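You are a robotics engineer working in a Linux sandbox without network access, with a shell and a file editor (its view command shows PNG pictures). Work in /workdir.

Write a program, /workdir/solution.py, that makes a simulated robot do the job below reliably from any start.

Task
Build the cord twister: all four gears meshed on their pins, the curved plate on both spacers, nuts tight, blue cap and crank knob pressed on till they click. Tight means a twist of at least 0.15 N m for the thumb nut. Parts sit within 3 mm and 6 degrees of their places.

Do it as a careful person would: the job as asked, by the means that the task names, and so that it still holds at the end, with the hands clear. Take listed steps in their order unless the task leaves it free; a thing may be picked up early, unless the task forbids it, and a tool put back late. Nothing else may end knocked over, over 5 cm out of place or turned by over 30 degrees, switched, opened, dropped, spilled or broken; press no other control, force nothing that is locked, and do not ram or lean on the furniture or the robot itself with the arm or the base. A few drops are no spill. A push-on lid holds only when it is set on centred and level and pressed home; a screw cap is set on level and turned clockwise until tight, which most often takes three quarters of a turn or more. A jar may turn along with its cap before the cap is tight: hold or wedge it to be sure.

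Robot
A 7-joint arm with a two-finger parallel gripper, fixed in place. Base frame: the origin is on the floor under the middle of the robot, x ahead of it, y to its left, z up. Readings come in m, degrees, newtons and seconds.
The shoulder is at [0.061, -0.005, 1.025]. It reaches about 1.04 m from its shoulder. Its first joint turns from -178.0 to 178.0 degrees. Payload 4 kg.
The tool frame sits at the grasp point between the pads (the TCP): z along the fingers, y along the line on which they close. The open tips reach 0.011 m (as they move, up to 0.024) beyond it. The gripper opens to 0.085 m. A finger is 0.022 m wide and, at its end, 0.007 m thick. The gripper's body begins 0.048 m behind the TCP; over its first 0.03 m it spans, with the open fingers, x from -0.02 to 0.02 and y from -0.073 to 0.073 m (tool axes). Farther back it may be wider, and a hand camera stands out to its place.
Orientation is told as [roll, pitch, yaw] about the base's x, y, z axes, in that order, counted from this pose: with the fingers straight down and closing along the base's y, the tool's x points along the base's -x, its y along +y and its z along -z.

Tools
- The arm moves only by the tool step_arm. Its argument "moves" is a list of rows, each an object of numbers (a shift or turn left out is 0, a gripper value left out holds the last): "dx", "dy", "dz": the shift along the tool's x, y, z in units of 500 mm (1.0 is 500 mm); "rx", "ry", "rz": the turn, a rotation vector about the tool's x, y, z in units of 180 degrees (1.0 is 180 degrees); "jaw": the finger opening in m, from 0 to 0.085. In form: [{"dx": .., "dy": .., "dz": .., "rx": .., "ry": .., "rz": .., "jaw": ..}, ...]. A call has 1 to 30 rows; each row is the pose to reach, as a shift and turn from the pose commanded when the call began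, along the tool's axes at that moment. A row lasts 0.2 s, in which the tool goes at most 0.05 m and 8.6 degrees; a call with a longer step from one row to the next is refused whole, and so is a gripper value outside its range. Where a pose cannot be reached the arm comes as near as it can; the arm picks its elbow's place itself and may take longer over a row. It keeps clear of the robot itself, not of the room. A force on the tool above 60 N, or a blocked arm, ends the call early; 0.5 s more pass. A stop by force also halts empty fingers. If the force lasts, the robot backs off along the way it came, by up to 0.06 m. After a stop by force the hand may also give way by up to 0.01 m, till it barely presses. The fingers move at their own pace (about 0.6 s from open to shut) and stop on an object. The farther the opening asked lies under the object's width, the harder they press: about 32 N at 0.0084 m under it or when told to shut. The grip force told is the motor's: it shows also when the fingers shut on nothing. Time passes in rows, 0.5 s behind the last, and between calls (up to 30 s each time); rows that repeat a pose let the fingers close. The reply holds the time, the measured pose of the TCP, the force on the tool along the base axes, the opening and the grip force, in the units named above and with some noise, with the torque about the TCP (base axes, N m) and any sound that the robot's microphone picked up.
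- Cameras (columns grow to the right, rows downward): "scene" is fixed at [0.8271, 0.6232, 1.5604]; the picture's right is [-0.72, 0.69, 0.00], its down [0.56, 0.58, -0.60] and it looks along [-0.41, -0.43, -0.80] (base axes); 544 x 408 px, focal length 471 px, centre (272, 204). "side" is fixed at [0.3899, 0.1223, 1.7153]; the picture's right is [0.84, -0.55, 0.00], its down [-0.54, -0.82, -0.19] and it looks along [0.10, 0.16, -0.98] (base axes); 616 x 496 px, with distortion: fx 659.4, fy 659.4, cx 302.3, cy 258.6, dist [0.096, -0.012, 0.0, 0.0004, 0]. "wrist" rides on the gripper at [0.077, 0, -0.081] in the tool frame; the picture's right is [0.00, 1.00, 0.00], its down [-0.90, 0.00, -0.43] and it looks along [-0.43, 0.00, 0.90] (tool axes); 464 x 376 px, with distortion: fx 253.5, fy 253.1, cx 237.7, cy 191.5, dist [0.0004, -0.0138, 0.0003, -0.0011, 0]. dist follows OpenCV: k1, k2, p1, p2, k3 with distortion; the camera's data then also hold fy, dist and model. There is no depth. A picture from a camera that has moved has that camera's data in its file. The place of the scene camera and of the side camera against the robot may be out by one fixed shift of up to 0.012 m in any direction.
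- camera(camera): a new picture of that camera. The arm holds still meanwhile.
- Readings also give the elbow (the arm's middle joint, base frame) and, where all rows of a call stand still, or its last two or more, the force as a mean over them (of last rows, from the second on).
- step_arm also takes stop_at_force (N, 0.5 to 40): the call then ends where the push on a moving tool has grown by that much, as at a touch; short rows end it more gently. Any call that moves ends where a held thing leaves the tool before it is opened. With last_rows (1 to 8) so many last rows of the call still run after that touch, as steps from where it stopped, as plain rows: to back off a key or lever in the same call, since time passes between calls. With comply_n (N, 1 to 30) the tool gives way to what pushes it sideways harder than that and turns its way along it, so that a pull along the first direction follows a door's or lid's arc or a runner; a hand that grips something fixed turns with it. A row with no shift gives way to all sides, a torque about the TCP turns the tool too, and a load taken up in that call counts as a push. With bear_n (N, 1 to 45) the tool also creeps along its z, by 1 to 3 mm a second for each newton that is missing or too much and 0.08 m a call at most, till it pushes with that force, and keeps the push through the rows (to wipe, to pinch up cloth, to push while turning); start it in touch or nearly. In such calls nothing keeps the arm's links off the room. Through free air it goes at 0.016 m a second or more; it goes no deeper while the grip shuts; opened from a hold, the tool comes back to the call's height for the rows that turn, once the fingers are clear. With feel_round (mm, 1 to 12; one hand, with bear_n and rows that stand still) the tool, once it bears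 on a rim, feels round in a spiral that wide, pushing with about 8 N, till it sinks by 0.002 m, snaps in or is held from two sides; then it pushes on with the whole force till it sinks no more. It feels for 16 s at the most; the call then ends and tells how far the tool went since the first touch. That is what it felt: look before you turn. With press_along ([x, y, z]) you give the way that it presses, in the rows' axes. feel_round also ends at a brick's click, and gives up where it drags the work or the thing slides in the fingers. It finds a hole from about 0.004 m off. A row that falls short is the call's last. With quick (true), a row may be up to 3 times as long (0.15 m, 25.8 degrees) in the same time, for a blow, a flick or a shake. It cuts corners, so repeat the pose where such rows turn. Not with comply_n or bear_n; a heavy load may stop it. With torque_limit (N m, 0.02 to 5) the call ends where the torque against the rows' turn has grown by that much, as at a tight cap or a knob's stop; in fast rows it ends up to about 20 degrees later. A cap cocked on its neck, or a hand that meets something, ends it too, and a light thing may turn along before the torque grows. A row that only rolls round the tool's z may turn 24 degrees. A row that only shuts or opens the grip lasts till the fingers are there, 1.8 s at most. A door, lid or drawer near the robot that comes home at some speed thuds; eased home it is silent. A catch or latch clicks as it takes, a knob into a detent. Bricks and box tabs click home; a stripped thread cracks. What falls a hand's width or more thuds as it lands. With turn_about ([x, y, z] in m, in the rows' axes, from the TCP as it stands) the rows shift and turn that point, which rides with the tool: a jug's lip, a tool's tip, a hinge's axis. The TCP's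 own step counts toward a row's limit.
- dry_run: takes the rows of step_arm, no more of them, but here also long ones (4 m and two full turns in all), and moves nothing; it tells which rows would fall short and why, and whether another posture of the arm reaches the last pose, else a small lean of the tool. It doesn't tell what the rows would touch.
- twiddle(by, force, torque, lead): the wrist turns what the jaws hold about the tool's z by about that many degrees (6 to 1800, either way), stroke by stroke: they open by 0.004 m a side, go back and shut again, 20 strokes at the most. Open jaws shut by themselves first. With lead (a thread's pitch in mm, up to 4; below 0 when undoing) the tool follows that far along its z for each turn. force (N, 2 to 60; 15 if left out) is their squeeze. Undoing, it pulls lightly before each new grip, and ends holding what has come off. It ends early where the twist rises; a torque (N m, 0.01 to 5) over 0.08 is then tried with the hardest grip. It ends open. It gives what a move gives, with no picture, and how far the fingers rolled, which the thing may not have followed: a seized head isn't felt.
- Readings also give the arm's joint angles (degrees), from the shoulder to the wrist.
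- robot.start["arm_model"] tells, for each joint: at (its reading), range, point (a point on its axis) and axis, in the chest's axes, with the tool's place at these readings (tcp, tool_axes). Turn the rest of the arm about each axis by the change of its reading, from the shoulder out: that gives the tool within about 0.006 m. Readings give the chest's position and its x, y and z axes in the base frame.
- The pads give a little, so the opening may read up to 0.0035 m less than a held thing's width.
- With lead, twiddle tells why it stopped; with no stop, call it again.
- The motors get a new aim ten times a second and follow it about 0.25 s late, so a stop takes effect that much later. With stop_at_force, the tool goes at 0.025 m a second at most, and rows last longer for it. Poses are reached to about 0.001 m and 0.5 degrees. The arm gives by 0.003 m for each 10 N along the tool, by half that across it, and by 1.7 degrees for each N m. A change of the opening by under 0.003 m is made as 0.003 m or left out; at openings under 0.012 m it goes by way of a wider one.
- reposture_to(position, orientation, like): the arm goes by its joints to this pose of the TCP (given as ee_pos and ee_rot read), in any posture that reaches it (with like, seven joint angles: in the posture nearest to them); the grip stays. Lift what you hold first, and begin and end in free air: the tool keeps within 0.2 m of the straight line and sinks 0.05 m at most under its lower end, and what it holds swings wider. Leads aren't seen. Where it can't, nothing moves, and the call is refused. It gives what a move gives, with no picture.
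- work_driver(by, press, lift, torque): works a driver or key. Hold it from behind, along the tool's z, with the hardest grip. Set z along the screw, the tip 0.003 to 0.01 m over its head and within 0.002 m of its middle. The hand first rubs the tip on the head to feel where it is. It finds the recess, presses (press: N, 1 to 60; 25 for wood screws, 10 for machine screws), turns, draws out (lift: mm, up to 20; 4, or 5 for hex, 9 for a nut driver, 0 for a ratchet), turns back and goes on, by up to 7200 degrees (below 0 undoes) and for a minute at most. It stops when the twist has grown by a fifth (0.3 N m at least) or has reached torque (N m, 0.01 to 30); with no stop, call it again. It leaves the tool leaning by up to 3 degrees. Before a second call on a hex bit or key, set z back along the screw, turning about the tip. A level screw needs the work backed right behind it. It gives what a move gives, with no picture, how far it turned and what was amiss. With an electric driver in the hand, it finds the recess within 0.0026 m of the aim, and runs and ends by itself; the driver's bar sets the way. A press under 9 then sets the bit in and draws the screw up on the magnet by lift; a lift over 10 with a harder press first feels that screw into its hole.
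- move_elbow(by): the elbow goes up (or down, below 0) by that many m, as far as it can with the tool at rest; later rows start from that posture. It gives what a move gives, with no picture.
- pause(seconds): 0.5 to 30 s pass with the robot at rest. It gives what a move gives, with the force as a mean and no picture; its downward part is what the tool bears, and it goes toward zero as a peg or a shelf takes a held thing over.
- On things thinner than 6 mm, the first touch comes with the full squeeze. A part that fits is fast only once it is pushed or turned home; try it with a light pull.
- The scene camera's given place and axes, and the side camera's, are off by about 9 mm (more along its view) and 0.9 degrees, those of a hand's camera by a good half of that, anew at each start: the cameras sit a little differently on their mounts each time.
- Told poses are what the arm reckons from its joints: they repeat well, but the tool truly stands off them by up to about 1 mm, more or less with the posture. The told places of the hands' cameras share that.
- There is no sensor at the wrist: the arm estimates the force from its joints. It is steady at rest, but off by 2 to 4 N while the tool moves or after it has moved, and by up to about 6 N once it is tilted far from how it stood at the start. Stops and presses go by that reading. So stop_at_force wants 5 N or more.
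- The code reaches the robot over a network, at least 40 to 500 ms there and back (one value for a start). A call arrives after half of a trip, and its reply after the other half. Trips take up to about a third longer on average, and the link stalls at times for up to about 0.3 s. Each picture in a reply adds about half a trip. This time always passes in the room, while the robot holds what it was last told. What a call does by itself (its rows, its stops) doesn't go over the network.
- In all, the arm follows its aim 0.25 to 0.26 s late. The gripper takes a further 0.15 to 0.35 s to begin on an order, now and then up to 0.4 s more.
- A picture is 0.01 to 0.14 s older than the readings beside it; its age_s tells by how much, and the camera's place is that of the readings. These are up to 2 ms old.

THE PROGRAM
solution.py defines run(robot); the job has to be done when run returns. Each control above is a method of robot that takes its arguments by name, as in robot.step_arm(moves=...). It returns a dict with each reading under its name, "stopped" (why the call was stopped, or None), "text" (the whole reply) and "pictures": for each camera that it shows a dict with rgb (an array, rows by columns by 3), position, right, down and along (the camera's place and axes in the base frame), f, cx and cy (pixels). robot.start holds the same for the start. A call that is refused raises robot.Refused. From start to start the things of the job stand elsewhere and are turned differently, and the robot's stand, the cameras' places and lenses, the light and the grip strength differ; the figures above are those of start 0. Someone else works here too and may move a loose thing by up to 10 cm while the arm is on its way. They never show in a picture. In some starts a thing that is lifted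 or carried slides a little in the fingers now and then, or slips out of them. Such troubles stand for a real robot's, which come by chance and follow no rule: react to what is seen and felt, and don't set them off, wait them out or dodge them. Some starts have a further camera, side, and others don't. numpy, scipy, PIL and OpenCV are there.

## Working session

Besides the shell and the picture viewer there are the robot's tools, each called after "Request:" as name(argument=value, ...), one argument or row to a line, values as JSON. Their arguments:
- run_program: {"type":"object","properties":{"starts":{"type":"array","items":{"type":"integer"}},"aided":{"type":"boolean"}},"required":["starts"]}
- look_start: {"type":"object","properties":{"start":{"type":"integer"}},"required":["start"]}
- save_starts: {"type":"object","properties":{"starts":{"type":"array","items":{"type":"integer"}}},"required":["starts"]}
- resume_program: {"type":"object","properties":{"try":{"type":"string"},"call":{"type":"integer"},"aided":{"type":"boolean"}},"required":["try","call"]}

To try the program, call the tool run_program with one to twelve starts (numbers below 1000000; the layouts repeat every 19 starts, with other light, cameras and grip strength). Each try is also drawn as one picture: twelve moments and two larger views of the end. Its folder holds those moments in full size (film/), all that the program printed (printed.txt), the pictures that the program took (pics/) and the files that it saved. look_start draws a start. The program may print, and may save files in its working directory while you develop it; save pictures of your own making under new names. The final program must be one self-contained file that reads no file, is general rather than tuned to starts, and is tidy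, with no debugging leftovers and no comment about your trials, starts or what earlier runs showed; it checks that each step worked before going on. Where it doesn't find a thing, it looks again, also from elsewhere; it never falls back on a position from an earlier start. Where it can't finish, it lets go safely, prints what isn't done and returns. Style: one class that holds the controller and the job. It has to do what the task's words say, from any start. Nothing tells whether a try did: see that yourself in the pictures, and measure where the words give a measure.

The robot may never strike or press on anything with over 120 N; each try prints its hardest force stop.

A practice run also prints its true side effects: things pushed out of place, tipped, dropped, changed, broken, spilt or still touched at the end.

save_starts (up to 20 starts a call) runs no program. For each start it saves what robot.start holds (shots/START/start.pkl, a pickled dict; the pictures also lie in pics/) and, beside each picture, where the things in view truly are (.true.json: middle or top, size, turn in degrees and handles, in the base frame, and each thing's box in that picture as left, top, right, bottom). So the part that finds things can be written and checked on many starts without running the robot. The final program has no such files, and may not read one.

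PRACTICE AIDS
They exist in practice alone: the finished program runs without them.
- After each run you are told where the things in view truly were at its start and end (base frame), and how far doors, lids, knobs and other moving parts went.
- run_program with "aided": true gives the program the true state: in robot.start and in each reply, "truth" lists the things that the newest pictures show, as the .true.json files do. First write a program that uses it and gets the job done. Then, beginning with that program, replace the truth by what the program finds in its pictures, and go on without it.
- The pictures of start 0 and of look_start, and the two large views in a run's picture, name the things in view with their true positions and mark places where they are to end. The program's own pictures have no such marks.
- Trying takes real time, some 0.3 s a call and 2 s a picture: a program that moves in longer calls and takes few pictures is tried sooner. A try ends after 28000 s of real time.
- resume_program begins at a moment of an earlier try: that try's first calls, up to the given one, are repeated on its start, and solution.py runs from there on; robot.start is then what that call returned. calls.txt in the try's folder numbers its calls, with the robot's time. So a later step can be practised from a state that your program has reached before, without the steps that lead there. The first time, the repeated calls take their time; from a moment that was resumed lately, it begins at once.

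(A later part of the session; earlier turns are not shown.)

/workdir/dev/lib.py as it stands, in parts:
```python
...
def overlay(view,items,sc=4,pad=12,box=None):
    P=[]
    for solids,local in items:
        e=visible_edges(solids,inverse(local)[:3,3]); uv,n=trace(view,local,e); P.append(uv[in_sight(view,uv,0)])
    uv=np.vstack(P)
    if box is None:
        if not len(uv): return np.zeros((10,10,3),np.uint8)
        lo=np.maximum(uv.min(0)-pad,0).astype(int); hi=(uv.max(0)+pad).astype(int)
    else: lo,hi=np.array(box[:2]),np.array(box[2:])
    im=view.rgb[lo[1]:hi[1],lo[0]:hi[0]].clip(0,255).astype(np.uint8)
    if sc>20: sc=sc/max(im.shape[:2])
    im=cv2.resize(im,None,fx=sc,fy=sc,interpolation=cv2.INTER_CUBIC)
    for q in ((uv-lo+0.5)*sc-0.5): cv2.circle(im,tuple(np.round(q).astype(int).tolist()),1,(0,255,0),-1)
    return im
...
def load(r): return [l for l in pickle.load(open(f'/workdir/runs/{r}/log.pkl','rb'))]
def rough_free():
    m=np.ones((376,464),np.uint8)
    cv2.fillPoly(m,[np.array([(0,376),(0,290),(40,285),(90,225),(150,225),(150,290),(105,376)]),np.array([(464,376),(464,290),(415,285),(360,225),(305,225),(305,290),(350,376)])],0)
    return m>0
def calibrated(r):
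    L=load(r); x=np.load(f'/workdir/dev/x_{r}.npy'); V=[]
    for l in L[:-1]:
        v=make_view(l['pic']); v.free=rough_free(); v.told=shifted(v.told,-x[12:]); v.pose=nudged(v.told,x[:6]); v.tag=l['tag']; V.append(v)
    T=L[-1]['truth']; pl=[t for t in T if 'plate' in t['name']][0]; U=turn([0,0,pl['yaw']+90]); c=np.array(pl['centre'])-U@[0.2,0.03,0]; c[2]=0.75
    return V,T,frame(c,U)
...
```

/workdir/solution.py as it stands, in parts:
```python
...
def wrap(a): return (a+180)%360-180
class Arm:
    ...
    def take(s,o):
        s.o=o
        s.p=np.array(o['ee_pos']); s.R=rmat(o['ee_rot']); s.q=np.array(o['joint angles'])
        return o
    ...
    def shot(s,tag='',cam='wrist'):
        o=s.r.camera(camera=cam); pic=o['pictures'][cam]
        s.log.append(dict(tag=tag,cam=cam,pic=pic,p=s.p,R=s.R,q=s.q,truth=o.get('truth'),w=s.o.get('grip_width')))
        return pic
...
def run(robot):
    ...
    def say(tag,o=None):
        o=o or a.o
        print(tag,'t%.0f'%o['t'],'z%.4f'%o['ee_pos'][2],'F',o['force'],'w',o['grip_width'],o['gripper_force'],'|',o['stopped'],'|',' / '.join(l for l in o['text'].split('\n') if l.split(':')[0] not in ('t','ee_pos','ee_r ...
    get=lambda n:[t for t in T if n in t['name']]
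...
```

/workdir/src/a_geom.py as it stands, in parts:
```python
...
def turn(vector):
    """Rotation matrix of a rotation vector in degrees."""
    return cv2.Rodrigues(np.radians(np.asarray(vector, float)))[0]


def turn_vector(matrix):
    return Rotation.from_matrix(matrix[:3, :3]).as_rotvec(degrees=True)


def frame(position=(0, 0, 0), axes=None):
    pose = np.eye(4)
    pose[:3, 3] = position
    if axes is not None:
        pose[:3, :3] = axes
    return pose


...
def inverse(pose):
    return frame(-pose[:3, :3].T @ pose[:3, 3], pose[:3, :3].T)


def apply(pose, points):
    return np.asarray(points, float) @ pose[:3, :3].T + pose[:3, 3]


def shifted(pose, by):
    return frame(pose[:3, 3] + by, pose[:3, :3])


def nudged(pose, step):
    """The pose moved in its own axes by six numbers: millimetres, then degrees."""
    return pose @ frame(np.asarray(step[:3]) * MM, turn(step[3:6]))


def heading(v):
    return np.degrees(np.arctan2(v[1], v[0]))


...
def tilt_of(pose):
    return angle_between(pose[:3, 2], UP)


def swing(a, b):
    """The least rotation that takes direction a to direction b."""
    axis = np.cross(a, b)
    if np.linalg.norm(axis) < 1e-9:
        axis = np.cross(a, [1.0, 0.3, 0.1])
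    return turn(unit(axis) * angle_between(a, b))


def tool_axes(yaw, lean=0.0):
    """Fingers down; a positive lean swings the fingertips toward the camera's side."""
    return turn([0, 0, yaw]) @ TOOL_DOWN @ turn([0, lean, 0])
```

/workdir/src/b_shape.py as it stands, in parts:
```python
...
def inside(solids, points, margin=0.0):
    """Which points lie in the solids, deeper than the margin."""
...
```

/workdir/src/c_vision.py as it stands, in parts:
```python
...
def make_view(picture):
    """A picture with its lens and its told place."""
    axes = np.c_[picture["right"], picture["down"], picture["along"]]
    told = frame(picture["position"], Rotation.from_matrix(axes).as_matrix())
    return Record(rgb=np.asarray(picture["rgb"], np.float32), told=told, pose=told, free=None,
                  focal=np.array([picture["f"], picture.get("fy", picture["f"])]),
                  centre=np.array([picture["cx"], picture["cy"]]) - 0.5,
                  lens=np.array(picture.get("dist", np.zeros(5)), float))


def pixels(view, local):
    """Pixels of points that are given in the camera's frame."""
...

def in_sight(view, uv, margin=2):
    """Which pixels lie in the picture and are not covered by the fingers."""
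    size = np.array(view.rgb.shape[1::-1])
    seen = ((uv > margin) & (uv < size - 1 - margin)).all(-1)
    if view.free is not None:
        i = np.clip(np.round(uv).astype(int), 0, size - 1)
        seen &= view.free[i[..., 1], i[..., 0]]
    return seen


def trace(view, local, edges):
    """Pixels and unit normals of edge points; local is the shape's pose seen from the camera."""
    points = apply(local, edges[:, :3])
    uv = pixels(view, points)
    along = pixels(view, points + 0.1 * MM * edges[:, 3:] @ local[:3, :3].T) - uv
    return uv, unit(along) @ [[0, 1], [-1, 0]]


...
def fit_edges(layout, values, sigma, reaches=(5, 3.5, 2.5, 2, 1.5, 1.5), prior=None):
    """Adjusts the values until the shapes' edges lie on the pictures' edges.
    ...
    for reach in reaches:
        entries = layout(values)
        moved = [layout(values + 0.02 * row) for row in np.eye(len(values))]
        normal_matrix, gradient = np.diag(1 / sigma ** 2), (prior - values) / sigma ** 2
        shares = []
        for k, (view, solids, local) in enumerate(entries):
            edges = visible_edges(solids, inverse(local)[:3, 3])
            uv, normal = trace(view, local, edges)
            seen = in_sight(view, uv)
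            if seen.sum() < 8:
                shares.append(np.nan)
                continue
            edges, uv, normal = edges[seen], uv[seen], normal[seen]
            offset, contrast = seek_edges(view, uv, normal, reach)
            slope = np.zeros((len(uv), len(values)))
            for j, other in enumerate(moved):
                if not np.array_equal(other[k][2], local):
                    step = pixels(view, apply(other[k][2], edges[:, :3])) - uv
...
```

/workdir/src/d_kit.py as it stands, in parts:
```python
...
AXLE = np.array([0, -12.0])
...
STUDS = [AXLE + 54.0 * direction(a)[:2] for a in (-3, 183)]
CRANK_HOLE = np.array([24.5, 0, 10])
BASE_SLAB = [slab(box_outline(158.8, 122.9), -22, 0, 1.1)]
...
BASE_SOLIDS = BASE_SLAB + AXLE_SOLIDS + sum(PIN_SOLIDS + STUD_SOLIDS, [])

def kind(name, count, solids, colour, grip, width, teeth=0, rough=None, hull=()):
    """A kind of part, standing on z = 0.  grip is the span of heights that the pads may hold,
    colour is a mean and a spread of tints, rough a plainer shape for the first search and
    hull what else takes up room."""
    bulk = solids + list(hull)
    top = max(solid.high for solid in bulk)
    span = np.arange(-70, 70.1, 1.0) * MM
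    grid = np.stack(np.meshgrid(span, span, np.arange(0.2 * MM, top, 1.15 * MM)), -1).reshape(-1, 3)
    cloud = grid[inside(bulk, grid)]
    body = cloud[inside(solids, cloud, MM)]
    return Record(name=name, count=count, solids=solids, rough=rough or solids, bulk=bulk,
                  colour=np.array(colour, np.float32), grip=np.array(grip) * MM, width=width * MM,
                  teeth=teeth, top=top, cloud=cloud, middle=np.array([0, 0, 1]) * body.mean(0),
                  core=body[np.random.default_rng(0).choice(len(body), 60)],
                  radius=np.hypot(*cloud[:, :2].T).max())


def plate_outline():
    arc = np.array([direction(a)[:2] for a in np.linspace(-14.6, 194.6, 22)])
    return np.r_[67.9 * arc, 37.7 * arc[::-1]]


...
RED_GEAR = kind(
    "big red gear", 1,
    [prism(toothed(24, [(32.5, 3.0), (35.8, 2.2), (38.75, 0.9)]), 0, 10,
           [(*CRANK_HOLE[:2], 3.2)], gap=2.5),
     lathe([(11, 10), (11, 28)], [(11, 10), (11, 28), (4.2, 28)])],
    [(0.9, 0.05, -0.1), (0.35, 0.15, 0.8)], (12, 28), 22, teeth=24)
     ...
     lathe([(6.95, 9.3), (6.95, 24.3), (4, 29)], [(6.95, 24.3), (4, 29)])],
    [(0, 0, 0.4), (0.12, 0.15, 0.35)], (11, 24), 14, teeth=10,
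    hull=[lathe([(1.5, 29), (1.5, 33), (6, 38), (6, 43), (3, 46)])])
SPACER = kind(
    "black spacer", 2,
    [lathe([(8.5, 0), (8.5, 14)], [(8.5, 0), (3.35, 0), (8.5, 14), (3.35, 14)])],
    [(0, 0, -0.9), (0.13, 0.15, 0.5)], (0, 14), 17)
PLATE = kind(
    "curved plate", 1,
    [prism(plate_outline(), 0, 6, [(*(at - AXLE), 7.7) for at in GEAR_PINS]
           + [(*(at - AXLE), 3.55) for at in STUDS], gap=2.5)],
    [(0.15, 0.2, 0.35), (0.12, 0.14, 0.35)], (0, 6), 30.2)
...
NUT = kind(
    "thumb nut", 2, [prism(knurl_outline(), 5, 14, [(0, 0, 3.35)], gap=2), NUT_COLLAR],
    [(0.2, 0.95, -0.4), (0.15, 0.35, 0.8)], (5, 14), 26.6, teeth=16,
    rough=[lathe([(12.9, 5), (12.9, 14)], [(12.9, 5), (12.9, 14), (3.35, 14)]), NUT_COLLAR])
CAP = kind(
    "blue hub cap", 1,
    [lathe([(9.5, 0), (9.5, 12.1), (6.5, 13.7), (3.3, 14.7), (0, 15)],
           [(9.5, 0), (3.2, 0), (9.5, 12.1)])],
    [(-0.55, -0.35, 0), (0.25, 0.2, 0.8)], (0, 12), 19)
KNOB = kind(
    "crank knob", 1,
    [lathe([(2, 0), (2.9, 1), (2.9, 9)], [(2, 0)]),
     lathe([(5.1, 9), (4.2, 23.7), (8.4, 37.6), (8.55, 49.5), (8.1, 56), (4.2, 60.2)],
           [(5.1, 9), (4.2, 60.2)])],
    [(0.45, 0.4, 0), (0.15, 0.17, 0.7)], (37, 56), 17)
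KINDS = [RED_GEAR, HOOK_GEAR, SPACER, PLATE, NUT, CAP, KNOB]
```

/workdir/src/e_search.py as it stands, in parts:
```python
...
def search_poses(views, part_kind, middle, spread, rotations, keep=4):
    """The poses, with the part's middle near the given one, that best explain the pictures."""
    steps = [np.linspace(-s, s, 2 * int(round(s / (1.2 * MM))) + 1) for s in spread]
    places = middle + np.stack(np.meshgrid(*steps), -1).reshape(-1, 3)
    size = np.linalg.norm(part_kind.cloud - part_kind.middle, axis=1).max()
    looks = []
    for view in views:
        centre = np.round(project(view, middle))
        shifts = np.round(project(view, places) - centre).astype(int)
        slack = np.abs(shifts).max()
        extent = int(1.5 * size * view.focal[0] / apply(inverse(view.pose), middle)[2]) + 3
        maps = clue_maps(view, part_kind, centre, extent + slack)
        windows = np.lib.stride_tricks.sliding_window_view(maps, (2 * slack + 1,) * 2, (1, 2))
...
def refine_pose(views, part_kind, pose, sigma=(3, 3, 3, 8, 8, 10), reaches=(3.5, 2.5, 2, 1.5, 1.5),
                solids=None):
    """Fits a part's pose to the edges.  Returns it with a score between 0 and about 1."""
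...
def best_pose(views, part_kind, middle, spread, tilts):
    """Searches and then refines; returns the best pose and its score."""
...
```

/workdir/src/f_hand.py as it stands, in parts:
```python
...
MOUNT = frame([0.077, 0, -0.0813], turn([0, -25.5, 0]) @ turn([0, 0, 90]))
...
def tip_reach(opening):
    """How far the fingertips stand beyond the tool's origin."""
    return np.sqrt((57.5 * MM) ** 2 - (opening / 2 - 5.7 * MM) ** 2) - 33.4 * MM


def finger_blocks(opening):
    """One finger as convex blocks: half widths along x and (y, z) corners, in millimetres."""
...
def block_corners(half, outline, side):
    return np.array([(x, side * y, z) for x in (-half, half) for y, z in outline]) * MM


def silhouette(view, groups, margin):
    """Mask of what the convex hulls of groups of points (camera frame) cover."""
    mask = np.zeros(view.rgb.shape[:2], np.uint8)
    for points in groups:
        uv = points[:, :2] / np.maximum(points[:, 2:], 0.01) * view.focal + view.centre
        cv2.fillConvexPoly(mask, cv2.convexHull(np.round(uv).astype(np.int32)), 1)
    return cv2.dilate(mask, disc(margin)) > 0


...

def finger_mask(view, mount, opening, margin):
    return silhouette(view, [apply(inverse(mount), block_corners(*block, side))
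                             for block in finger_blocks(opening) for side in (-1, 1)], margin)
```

```bash
cd /workdir && python3 - <<'E'
s=open('src/c_vision.py').read()
s=s.replace('''    return Record(rgb=np.asarray(picture["rgb"], np.float32), told=told, pose=told, free=None,
''','''    return Record(rgb=np.asarray(picture["rgb"], np.float32), told=told, pose=told, cover=None,
''')
a=s.index('def in_sight'); b=s.index('def trace')
s=s[:a]+'''def in_sight(view, uv, depth=1.0):
    """Which pixels lie in the picture with nothing known to be nearer than depth."""
    size = np.array(view.rgb.shape[1::-1])
    seen = ((uv > 2) & (uv < size - 3)).all(-1)
    if view.cover is not None:
        i = np.clip(np.round(uv).astype(int), 0, size - 1)
        seen &= view.cover[i[..., 1], i[..., 0]] > depth
    return seen


def disc(radius):
    return cv2.getStructuringElement(cv2.MORPH_ELLIPSE, (2 * int(radius) + 1,) * 2)


def covered(view, parts):
    """A copy of the view in which these parts hide what lies behind them."""
    depth = np.full(view.cover.shape, 9, np.float32)
    for part in parts:
        local = apply(inverse(view.pose) @ part.pose, part.kind.skin)
        uv = np.round(pixels(view, local)).astype(int)
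        inner = ((uv >= 0) & (uv < depth.shape[::-1])).all(1)
        np.minimum.at(depth, (uv[inner, 1], uv[inner, 0]), local[inner, 2] + 3 * MM)
    return Record(**{**vars(view), "cover": np.minimum(view.cover, cv2.erode(depth, disc(3)))})


'''+s[b:]
s=s.replace("            seen = in_sight(view, uv)\n            if seen.sum() < 8:","            seen = in_sight(view, uv, apply(local, edges[:, :3])[:, 2])\n            if seen.sum() < 8:")
open('src/c_vision.py','w').write(s)

s=open('src/f_hand.py').read()
a=s.index('def silhouette')
s=s[:a]+'''def finger_mask(view, mount, opening, margin):
    """The pixels that the fingers cover."""
    mask = np.zeros(view.rgb.shape[:2], np.uint8)
    for block in finger_blocks(opening):
        for side in (-1, 1):
            points = apply(inverse(mount), block_corners(*block, side))
            uv = points[:, :2] / np.maximum(points[:, 2:], 0.01) * view.focal + view.centre
            cv2.fillConvexPoly(mask, cv2.convexHull(np.round(uv).astype(np.int32)), 1)
    return cv2.dilate(mask, disc(margin)) > 0


def attitude(pose, shoulder):
    """The tool's lean as a rotation vector, and its yaw, counted so that it never wraps."""
    lean = swing(-UP, pose[:3, 2])
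    easy = heading(pose[:3, 3] - shoulder) + 180
    return np.r_[turn_vector(lean)[:2], easy + wrap(heading(-lean.T @ pose[:3, 0]) - easy)]


def route(start, end, shoulder, stride=45 * MM):
    """Poses one row apart from start to end; the wrist turns the way that its joint allows."""
    first, last = attitude(start, shoulder), attitude(end, shoulder)
    shift = end[:3, 3] - start[:3, 3]
    count = int(max(np.linalg.norm(shift) / stride, np.linalg.norm(last - first) / 8)) + 1
    while True:
        poses = [start]
        for t in np.arange(1, count + 1) / count:
            x, y, yaw = first + t * (last - first)
            poses.append(frame(start[:3, 3] + t * shift, turn([x, y, 0]) @ tool_axes(yaw)))
        if all(np.linalg.norm(turn_vector(inverse(a) @ b)) < 8.4 for a, b in zip(poses, poses[1:])):
            return poses[1:]
        count += 1


def row(step):
    """A shift and turn of the tool in the units of step_arm."""
    values = np.r_[step[:3, 3] / 0.5, turn_vector(step) / 180]
    return dict(zip(("dx", "dy", "dz", "rx", "ry", "rz"), map(float, values)))
'''
open('src/f_hand.py','w').write(s)

s=open('src/d_kit.py').read()
a=s.index('def kind('); b=s.index('def plate_outline')
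s=s[:a]+'''def skin_of(solids):
    """Points about a millimetre apart on the surface of the solids."""
    span = np.arange(-80, 80.1) * MM
    low, high = min(solid.low for solid in solids), max(solid.high for solid in solids)
    levels = np.linspace(low + 0.1 * MM, high - 0.1 * MM, int((high - low) / MM))
    grid = np.stack(np.meshgrid(span, span, levels), -1)
    filled = inside(solids, grid)
    return grid[filled & ~ndimage.binary_erosion(filled)], grid[ndimage.binary_erosion(filled)]


def kind(name, count, solids, colour, grip, width, teeth=0, rough=None, hull=()):
    """A kind of part, standing on z = 0.  grip is the span of heights that the pads may hold,
    colour is a mean and a spread of tints, rough a plainer shape for the first search and
    hull what else takes up room."""
    bulk = solids + list(hull)
    skin, body = skin_of(bulk)
    body = body[inside(solids, body)]
    return Record(name=name, count=count, solids=solids, rough=rough or solids, bulk=bulk,
                  colour=np.array(colour, np.float32), grip=np.array(grip) * MM, width=width * MM,
                  teeth=teeth, top=skin[:, 2].max(), skin=skin, middle=UP * body.mean(0),
                  core=body[np.random.default_rng(0).choice(len(body), 60)],
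                  radius=np.hypot(*skin[:, :2].T).max())


'''+s[b:]
s=s.replace("[(0, 0, 0.4), (0.12, 0.15, 0.35)]","[(0.02, 0.06, 0.3), (0.12, 0.15, 0.4)]").replace("[(0, 0, -0.9), (0.13, 0.15, 0.5)]","[(0.02, 0, -0.8), (0.13, 0.15, 0.5)]").replace("[(0.2, 0.95, -0.4), (0.15, 0.35, 0.8)]","[(0.25, 0.95, -0.6), (0.15, 0.35, 0.8)]").replace("[(-0.55, -0.35, 0), (0.25, 0.2, 0.8)]","[(-0.45, -0.33, 0), (0.25, 0.2, 0.8)]").replace("[(0.45, 0.4, 0), (0.15, 0.17, 0.7)]","[(0.43, 0.4, -0.15), (0.15, 0.17, 0.7)]")
open('src/d_kit.py','w').write(s)
s=open('src/e_search.py').read().replace('part_kind.cloud','part_kind.skin'); open('src/e_search.py','w').write(s)
s=open('dev/lib.py').read().replace("in_sight(view,uv,0)","in_sight(view,uv,apply(local,e[:,:3])[:,2])").replace("v.free=rough_free()","v.cover=rough_free()*9."); open('dev/lib.py','w').write(s)
E
cat > dev/m2.py <<'E'
import os,time,pickle
class X:
    def __init__(s,robot):
        s.robot=robot; s.mount=MOUNT; s.offsets=[]; s.shoulder=np.array([.06,0,1.025]); s.read(robot.start); s.log=[]; s.t0=time.time(); s.fitted=[]
    def read(s,o):
        s.reply=o; s.tcp=frame(o['ee_pos'],Rotation.from_euler('xyz',o['ee_rot'],degrees=True).as_matrix()@TOOL_DOWN); s.opening=o['grip_width']; return o
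    def say(s,tag,*a):
        o=s.reply
        print(tag,*a,'| t%.0f r%.0f'%(o['t'],time.time()-s.t0),'z%.1f'%(o['ee_pos'][2]*1000-781),'F',o['force'],'T',o['ft_torque'][2],'w%.1f'%(o['grip_width']*1000),o['gripper_force'],'|',' / '.join(l[:90] for l in o['text'].split('\n') if l.split(':')[0] not in ('t','ee_pos','ee_rot','force','ft_torque','grip_width','gripper_force','joint angles','elbow','chest position','chest axes','mean force') and not l.startswith('joints allow')))
    def follow(s,poses,jaw=None,**kw):
        while poses:
            now,poses=poses[:20],poses[20:]
            rows=[row(inverse(s.tcp)@p) for p in now]
            if jaw is not None: rows[0]['jaw']=jaw
            o=s.read(s.robot.step_arm(moves=rows,**kw))
            if o['stopped']: s.say('STOP'); break
    def go(s,*goals,stride=.045,hold=0,**kw):
        P=[s.tcp]
        for g in goals: P+=route(P[-1],g,s.shoulder,stride)
        s.follow(P[1:]+[P[-1]]*hold,**kw)
    def by(s,*d,**kw): s.follow([shifted(s.tcp,np.array(k)*MM) for k in d],**kw)
    def jaw(s,w): s.follow([s.tcp],jaw=w)
    def place(s,v):
        v.hand=shifted(v.told@inverse(MOUNT),-np.median(s.offsets,0)); v.pose=v.hand@s.mount
        v.cover=np.where(finger_mask(v,s.mount,v.opening,2),0,9).astype(np.float32); v.white=np.float32([170,170,172]); return v
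    def look(s,tag=''):
        o=s.robot.camera(camera='wrist'); pic=o['pictures']['wrist']; v=make_view(pic); v.opening=s.opening; s.truth=o.get('truth')
        s.offsets.append((v.told@inverse(MOUNT))[:3,3]-s.tcp[:3,3]); s.place(v)
        s.log.append(dict(tag=tag,pic=pic,tcp=s.tcp,w=s.opening,truth=s.truth,mount=s.mount,hand=v.hand,base=getattr(s,'base',None),q=s.reply['joint angles'])); return v
    def tr(s,n): return [(np.round((apply(inverse(s.base),t['centre']))*1000).tolist(),t.get('yaw'),t.get('tilt')) for t in s.truth if n in t['name'] and np.linalg.norm(np.array(t['centre'])-s.base[:3,3])<.1]
    def calibrate(s,b):
        B0=frame([*b['centre'][:2],.781],turn([0,0,b['yaw']])); az=heading(B0[:3,3]-s.shoulder); s.easy=az+180; V=[]
        for dy,lean,h in((-70,10,.10),(0,0,.17),(70,10,.10)):
            R=tool_axes(az+180+dy,lean); P=frame(B0[:3,3]+[0,0,h]-R[:,0]*[1,1,0]*.02,R)
            if not V: s.read(s.robot.reposture_to(position=P[:3,3].tolist(),orientation=Rotation.from_matrix(R@TOOL_DOWN).as_euler('xyz',degrees=True).tolist(),like=[az,45,0,70,0,65,dy]))
            else: s.go(P)
            V.append(s.look('cal'))
        for v in V: s.place(v)
        lay=lambda S:lambda x:[(v,S,inverse(v.hand@nudged(MOUNT,x[:6]))@nudged(B0,x[6:])) for v in V]
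        sg=[5,5,5,.7,.7,.7,3,3,.5,.1,.1,2]
        x,sh=fit_edges(lay(BASE_SLAB),np.zeros(12),sg,reaches=(16,14,12,10,8,6,5,4,3,2))
        x,sh=fit_edges(lay(BASE_SOLIDS),x,sg,reaches=(3,2,2,1.5,1.5),prior=np.zeros(12))
        s.mount=nudged(MOUNT,x[:6]); s.base=nudged(B0,x[6:]); s.say('cal',x,sh)
    def refit(s,v,held=None):
        parts=[Record(kind=k,pose=s.base@p) for k,p in s.fitted]+([held] if held else [])
        c=covered(v,parts); ents=[(c,BASE_SOLIDS,np.eye(4))]+[(covered(v,[q for q in parts if q is not parts[i]]),k.rough,p) for i,(k,p) in enumerate(s.fitted)]
        x,sh=fit_edges(lambda x:[(w,S,inverse(v.pose)@nudged(s.base,x)@p) for w,S,p in ents],np.zeros(6),[1.5,1.5,.3,.1,.1,1],reaches=(5,3.5,2.5,2,1.5,1.5))
        s.base=nudged(s.base,x); return x,sh
    def over(s,P,jaw=None,H=.89):
        up=lambda Q:frame([*Q[:2,3],max(H,Q[2,3])],Q[:3,:3])
        s.go(up(s.tcp),up(P),P,jaw=jaw,hold=1)
    def pick(s,K,pose,G,extra=.012):
        s.K=K; s.over(shifted(pose@G,.06*UP),K.width+extra); v=s.look('pre')
        p2,sc=refine_pose([v],K,pose,sigma=(2,2,.3,1,1,5) if tilt_of(pose)<5 else (.3,2,2,3,1,.1),solids=K.rough); d=(p2[:3,3]-pose[:3,3])*1000
        pose=p2 if K in (PLATE,KNOB,RED_GEAR) else frame(p2[:3,3],pose[:3,:3]); s.go(shifted(pose@G,.008*UP),stride=.03); s.go(pose@G,hold=1); s.jaw(0.)
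        s.hold=inverse(s.tcp)@pose; s.say('grip '+K.name,'%.2f'%sc,d,(s.hold@G)[:3,3]*1000); s.by((0,0,15))
    def put(s,seat,top,push=0):
        K=s.K; T=lambda h:shifted(s.base@seat,h*MM*UP)@inverse(s.hold); top-=seat[2,3]/MM
        s.over(T(top+8)); v=s.look('hover')
        p,sc=refine_pose([v],K,v.hand@s.hold,sigma=(.5,.5,.4,1.5,1.5,2),solids=K.rough); h=inverse(v.hand)@p; dh=(h[:3,3]-s.hold[:3,3])*1000; dr=turn_vector(h@inverse(s.hold))
        s.hold=h; x,sh=s.refit(v,Record(kind=K,pose=p)); s.say('hover','held %.2f'%sc,dh,dr,'base',x,sh)
        err=lambda:apply(inverse(s.base@seat),(s.tcp@s.hold)[:3,3])*1000
        s.go(T(top+2),hold=1); s.say(' +2',err()); s.go(T(top-2.5),hold=1); s.say(' -2.5',err(),top-2.5); s.look('in'); print('   truth',s.tr(K.name[-5:]))
        s.T,s.err=T,err
    def sink(s,h,step=.004):
        for k in range(3):
            z=s.err()[2]; s.go(s.T(h),stride=step,hold=1,stop_at_force=6); s.say(' sink',h,s.err())
            if s.err()[2]<h+1.5: return
            a=np.arange(1,17); z=s.tcp[2,3]
            s.by(*[(min(1.2,.12*i)*np.cos(i*.9),min(1.2,.12*i)*np.sin(i*.9),-2) for i in a],(0,0,-2)); s.say(' wiggle',s.err())
    def leave(s,seat):
        s.jaw(s.opening+.008); s.say('open'); s.by((0,0,15),(0,0,45)); s.look('after'); print('   truth',s.tr(s.K.name[-5:])); s.fitted.append((s.K,seat))
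def G_(psi,tipz,w,lean=0,at=(0,0),depth=None):
    R=tool_axes(psi,lean)
    if depth is None: return frame([*at,tipz*MM+tip_reach(w)],R)
    return frame(np.array([*at,tipz*MM])-R[:,2]*(tip_reach(w)-depth*MM),R)
def run(robot):
    np.set_printoptions(precision=1,suppress=True,linewidth=200)
    n=int(os.getcwd().split('start')[-1])//19; a=X(robot)
    T=[{'name':'base','centre':[0.529,0.31,0.788],'yaw':-45}]; a.calibrate(T[0])
    seat=lambda xy,z,yaw=0: frame([xy[0]*MM,xy[1]*MM,z*MM],turn([0,0,yaw])); by=-45; e=a.easy
    try:
      if n==0:
        R=tool_axes(e); P=frame(apply(a.base,[.06,-.045,0])+UP*.0241,R); a.over(shifted(P,.006*UP),0.); a.go(shifted(P,.002*UP),hold=1); a.say('start'); c=(a.tcp[2,3]-P[2,3])*1000
        for d in (-1,-1,-1,-1,-1,-2,-3,0,3,2,2,2,2):
            c+=d; a.by((0,0,d),(0,0,d),(0,0,d)); a.say('press cmd %.1f'%c,'at %.1f'%((a.tcp[2,3]-P[2,3])*1000),a.reply['text'].split('mean force')[1][:24])
        a.by((0,0,10)); p0=a.tcp[:3,3].copy(); c=np.zeros(3)
        for d in [(.5,0,0)]*3+[(-.5,0,0)]*3+[(0,.5,0)]*3+[(0,-.5,0)]*3+[(0,0,-3),(0,0,3)]:
            c+=d; a.by(d,d); print('free',c,(a.tcp[:3,3]-p0)*1000)
        c=np.zeros(3); a.go(shifted(P,.002*UP)); a.by((0,0,-7),(0,0,-7),stop_at_force=20); a.say('saf'); a.by((0,0,0),(0,0,0)); a.say('still'); a.jaw(.02); a.say('jaw')
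        a.by((0,0,40),(0,0,80),(0,0,120)); P=frame(a.tcp[:3,3],R)
        for goal in (shifted(P,[0,.1,0]),shifted(P,[.3,.3,-.1]),frame(P[:3,3],tool_axes(e+180,70))):
            t=time.time(); o=robot.dry_run(moves=[row(inverse(a.tcp)@shifted(P,.01*UP)),row(inverse(a.tcp)@goal)]); print('dry',round(time.time()-t,2),{k:v for k,v in o.items() if k not in('pictures',)})
        for dy,lean in((0,60),(0,90),(60,90),(90,60),(90,-30),(-90,60),(-135,45),(0,-30),(0,0)):
            g=frame(P[:3,3],tool_axes(e+dy,lean)); a.go(g); a.say('lean',dy,lean,a.reply['joint angles'],(a.tcp[:3,3]-g[:3,3])*1000,turn_vector(inverse(g)@a.tcp))
        a.robot.camera(camera='scene')
      if n==1:
        red=seat(AXLE,.4,-90); a.pick(RED_GEAR,frame([.446,.433,.759],turn([0,0,135])),G_(e-45-135,12,.022)); a.put(red,37); a.sink(0,.008); a.leave(red)
        cs=seat(AXLE,29,e-by); a.pick(CAP,frame([.288,.492,.75],turn([0,0,e])),G_(0,1.5,.019)); a.put(cs,37)
        for h in (4,3,2,1,0,-1,-2,-3):
            a.by((0,0,-1.5),(0,0,-1.5)); a.say(' cap',a.err())
            if 'click' in a.reply['text']: break
        a.leave(cs); a.jaw(0.); P=frame(apply(a.base,[0,-.012,.044+.0241]),a.tcp[:3,:3]); a.go(shifted(P,.007*UP)); a.go(shifted(P,-.015*UP),stride=.002,stop_at_force=30); a.say('cap top press',(a.tcp[2,3]-P[2,3])*1000); a.by((0,0,30)); a.jaw(.04)
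        c=np.array([.342,.366,.767]); a.over(frame(c+[0,0,.09],tool_axes(e))); V=[a.look('knob')]; a.by((-25,-20,0),(-50,-40,0)); V.append(a.look('knob'))
        kp,sc=best_pose(V,KNOB,c,(.014,.014,.003),(90,)); ax=heading(kp[:3,2]); print('knob',sc,kp[:3,3],ax,tilt_of(kp),e)
        kp=frame(kp[:3,3],turn([0,0,ax])@turn([0,90,0])); lean=45
        y=ax; 
        W=frame(apply(kp,[0,0,.046]),tool_axes(y,lean)); W=shifted(W,-W[:3,2]*(.024-.007)+W[:3,0]*.004); G=inverse(kp)@W; print(G)
        a.pick(KNOB,kp,G,.02); a.by((0,0,40),(0,0,80))
        hole=apply(red,CRANK_HOLE*MM)/MM; best=min(range(0,360,10),key=lambda q:abs(attitude(a.base@seat(hole,1.4,q)@G,a.shoulder)[2]-e-10))
        ks=seat(hole,1.4,best); print(attitude(a.base@ks@G,a.shoulder)); a.put(ks,10.4)
        for h in range(12):
            a.by((0,0,-1.5),(0,0,-1.5)); a.say(' knob',a.err())
            if 'click' in a.reply['text'] or a.reply['force'][2]>18: break
        a.leave(ks); P=frame(apply(a.base,[hole[0]*MM,hole[1]*MM,.0616+.0241]),tool_axes(e)); a.over(shifted(P,.012*UP),0.,H=.92); a.go(shifted(P,-.015*UP),stride=.002,stop_at_force=30); a.say('knob top press',(a.tcp[2,3]-P[2,3])*1000); a.by((0,0,30)); a.jaw(.06); a.look('end'); print(a.tr('knob'),a.tr('cap'),a.tr('red'))
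      if n>=2:
        for c,i in (([.564,.095,.75],0),([.57,.192,.759],1)):
            ss=seat(STUDS[i],0,e-by); a.pick(SPACER,frame(c,turn([0,0,e])),G_(0,3,.017)); a.put(ss,30); a.sink(0); a.leave(ss)
        P=turn([0,0,-135]); org=np.array([.687,.186,.767])-P@[0,(67.9-17.1)/2000,0]; ps=seat(AXLE,14)
        a.pick(PLATE,frame(org,P),G_(-90+90,-1,.030,at=(0,.0528))); a.put(ps,30); a.sink(0); a.leave(ps)
        ns=seat(STUDS[0],20,e-by); a.pick(NUT,frame([.598,.062,.75],turn([0,0,e+100])),G_(0,4,.026),.008); a.put(ns,30)
        for h in range(4):
            a.by((0,0,-1.2),(0,0,-1.2)); a.say(' nut',a.err())
            if a.reply['force'][2]>6: break
        a.jaw(.036); a.look('nut free'); print(a.tr('nut'))
        C=lambda yaw,z:frame(apply(a.base,[*(STUDS[0]*MM),0])+UP*(z*MM+tip_reach(.026)),tool_axes(e+yaw))
        if n==2:
            a.go(C(0,27.5),hold=1)
            for k in range(4):
                a.read(robot.twiddle(by=1800,force=15,torque=.25,lead=1.0)); a.say('twiddle'); v=a.look('tw'); print(a.tr('nut'),a.tr('base'),a.refit(v)[0])
                if a.reply['stopped'] or 'strokes: 6' not in a.reply['text']: break
        else:
            a.go(C(0,26.5),hold=1); a.jaw(.030); R=a.tcp[:3,:3]
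            for dy in (2.0,2.5,3.0):
                loop=[(9,0),(9,dy),(0,dy),(-9,dy),(-9,0),(-9,-dy),(0,-dy),(9,-dy),(9,0),(0,0)]
                a.by(*[R@[-x,y,0] for x,y in loop]); a.say('roll',dy); v=a.look('roll'); print(a.tr('nut'),a.tr('base'),a.refit(v)[0])
            a.jaw(.036); z=27.5
            for k in range(8):
                a.follow([C(y,z) for y in np.linspace(attitude(a.tcp,a.shoulder)[2]-e,155,15)[1:8]]+[C(np.linspace(attitude(a.tcp,a.shoulder)[2]-e,155,15)[7],z)]); a.follow([C(y,z) for y in np.linspace(attitude(a.tcp,a.shoulder)[2]-e,155,9)[1:]]+[C(155,z)]); a.say(' back',a.reply['joint angles'],(a.tcp[:3,3]-C(155,z)[:3,3])*1000); a.jaw(0.)
                for half in (0,1):
                    rows=[row(frame([0,0,.00006*i],turn([0,0,20*i]))) for i in range(1,9)]
                    a.read(robot.step_arm(moves=rows,torque_limit=.2)); a.say(' turn',(a.tcp[:3,3]-C(155,z)[:3,3])*1000)
                    if a.reply['stopped']: break
                if a.reply['stopped']: break
                a.jaw(.036); z-=.8; v=a.look('stroke'); print(a.tr('nut'),a.tr('base'))
            v=a.look('tight'); print(a.tr('nut'),a.tr('base'),a.refit(v)[0])
            for k in range(2):
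                a.read(robot.step_arm(moves=[row(frame([0,0,0],turn([0,0,2*i]))) for i in range(1,11)],torque_limit=.15,bear_n=10)); a.say(' bear'); v=a.look('tight'); print(a.tr('nut'),a.tr('base'),a.refit(v)[0])
        a.jaw(.04); a.by((0,0,40))
    finally:
        pickle.dump(a.log,open('log.pkl','wb'))
E
cat src/[a-w]_*.py dev/m2.py > solution.py; OMP_NUM_THREADS=1 python3 - <<'E'
import time; t=time.time(); exec(open('/workdir/solution.py').read()); print(time.time()-t,[(k.name,len(k.skin)) for k in KINDS])
# fake robot: kinematic only, to catch slips of the pen
import pickle,os
st=pickle.load(open('/workdir/shots/12/start.pkl','rb'))
class R:
    start=st; P=frame(st['ee_pos'],TOOL_DOWN); w=.085
    def o(s): return dict(st,ee_pos=s.P[:3,3].tolist(),ee_rot=Rotation.from_matrix(s.P[:3,:3]@TOOL_DOWN).as_euler('xyz',degrees=True).tolist(),grip_width=s.w,text='mean force: x')
    def step_arm(s,moves,**k):
        assert 1<=len(moves)<=30; last=np.eye(4)
        for m in moves:
            S=frame(np.array([m['dx'],m['dy'],m['dz']])*.5,turn(np.array([m['rx'],m['ry'],m['rz']])*180)); d=inverse(last)@S; last=S; tv=turn_vector(d)
            if np.linalg.norm(d[:3,3])>.05 or np.linalg.norm(tv)>(24 if np.hypot(*tv[:2])<.01 and np.linalg.norm(d[:2,3])<1e-5 else 8.6): print('REFUSED',d[:3,3],tv)
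            s.w=max(.02,m.get('jaw',s.w))
        s.P=s.P@S; return s.o()
    def reposture_to(s,position,orientation,like): s.P=frame(position,Rotation.from_euler('xyz',orientation,degrees=True).as_matrix()@TOOL_DOWN); return s.o()
    def twiddle(s,**k): return s.o()
    def dry_run(s,**k): return {}
    def camera(s,camera):
        C=s.P@MOUNT; return dict(truth=[],pictures={camera:dict(st['pictures']['wrist'],rgb=np.full((376,464,3),100,np.uint8),position=C[:3,3],right=C[:3,0],down=C[:3,1],along=C[:3,2])})
import io,contextlib
for n in (12,31,50,69):
    os.makedirs(f'/tmp/x_start{n}',exist_ok=True); os.chdir(f'/tmp/x_start{n}'); b=io.StringIO()
    with contextlib.redirect_stdout(b): run(R())
    L=b.getvalue().split('\n'); print(n,len(L),[l for l in L if 'REFUSED' in l][:3])
E
```

```text
0.8660879135131836 [('big red gear', 11974), ('white hook gear', 3482), ('black spacer', 1026), ('curved plate', 13274), ('thumb nut', 1730), ('blue hub cap', 1106), ('crank knob', 2002)]
12 45 []
31 53 []
50 38 []
69 79 []<string>:662: UserWarning: Gimbal lock detected. Setting third angle to zero since it is not possible to uniquely determine all angles.
```

```bash
cd /workdir && python3 - <<'E'
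s=open('dev/m2.py').read()
s=s.replace("-W[:3,2]*(.024-.007)+W[:3,0]*.004","-W[:3,2]*(.024-.005)+W[:3,0]*.006")
s=s.replace("frame([.598,.062,.75],turn([0,0,e+100]))","frame([.598,.062,.75],turn([0,0,225]))").replace("frame(c,turn([0,0,e])),G_(0,3,.017)","frame(c,turn([0,0,225])),G_(0,3,.017)")
a=s.index("                a.follow([C(y,z) for y in np.linspace"); b=s.index("a.say(' back'")
s=s[:a]+"                for q in (.5,1):\n                    y0=attitude(a.tcp,a.shoulder)[2]-e; ys=np.linspace(y0,y0+(150-y0)*q,9)[1:]; a.follow([C(y,z) for y in ys]+[C(ys[-1],z)],quick=True)\n                "+s[b:]
s=s.replace("rows=[row(frame([0,0,.00006*i],turn([0,0,20*i]))) for i in range(1,9)]","rows=[dict(rz=18.5*i/180) for i in range(1,9)]").replace("C(155,z)","C(150,z)")
s=s.replace("moves=[row(frame([0,0,0],turn([0,0,2*i]))) for i in range(1,11)]","moves=[dict(rz=2*i/180) for i in range(1,11)]")
s=s.replace("for k in range(8):\n                for q","for k in range(9):\n                for q")
open('dev/m2.py','w').write(s)
E
cat src/[a-w]_*.py dev/m2.py > solution.py; python3 -m py_compile solution.py
```

```text
(no output)
```

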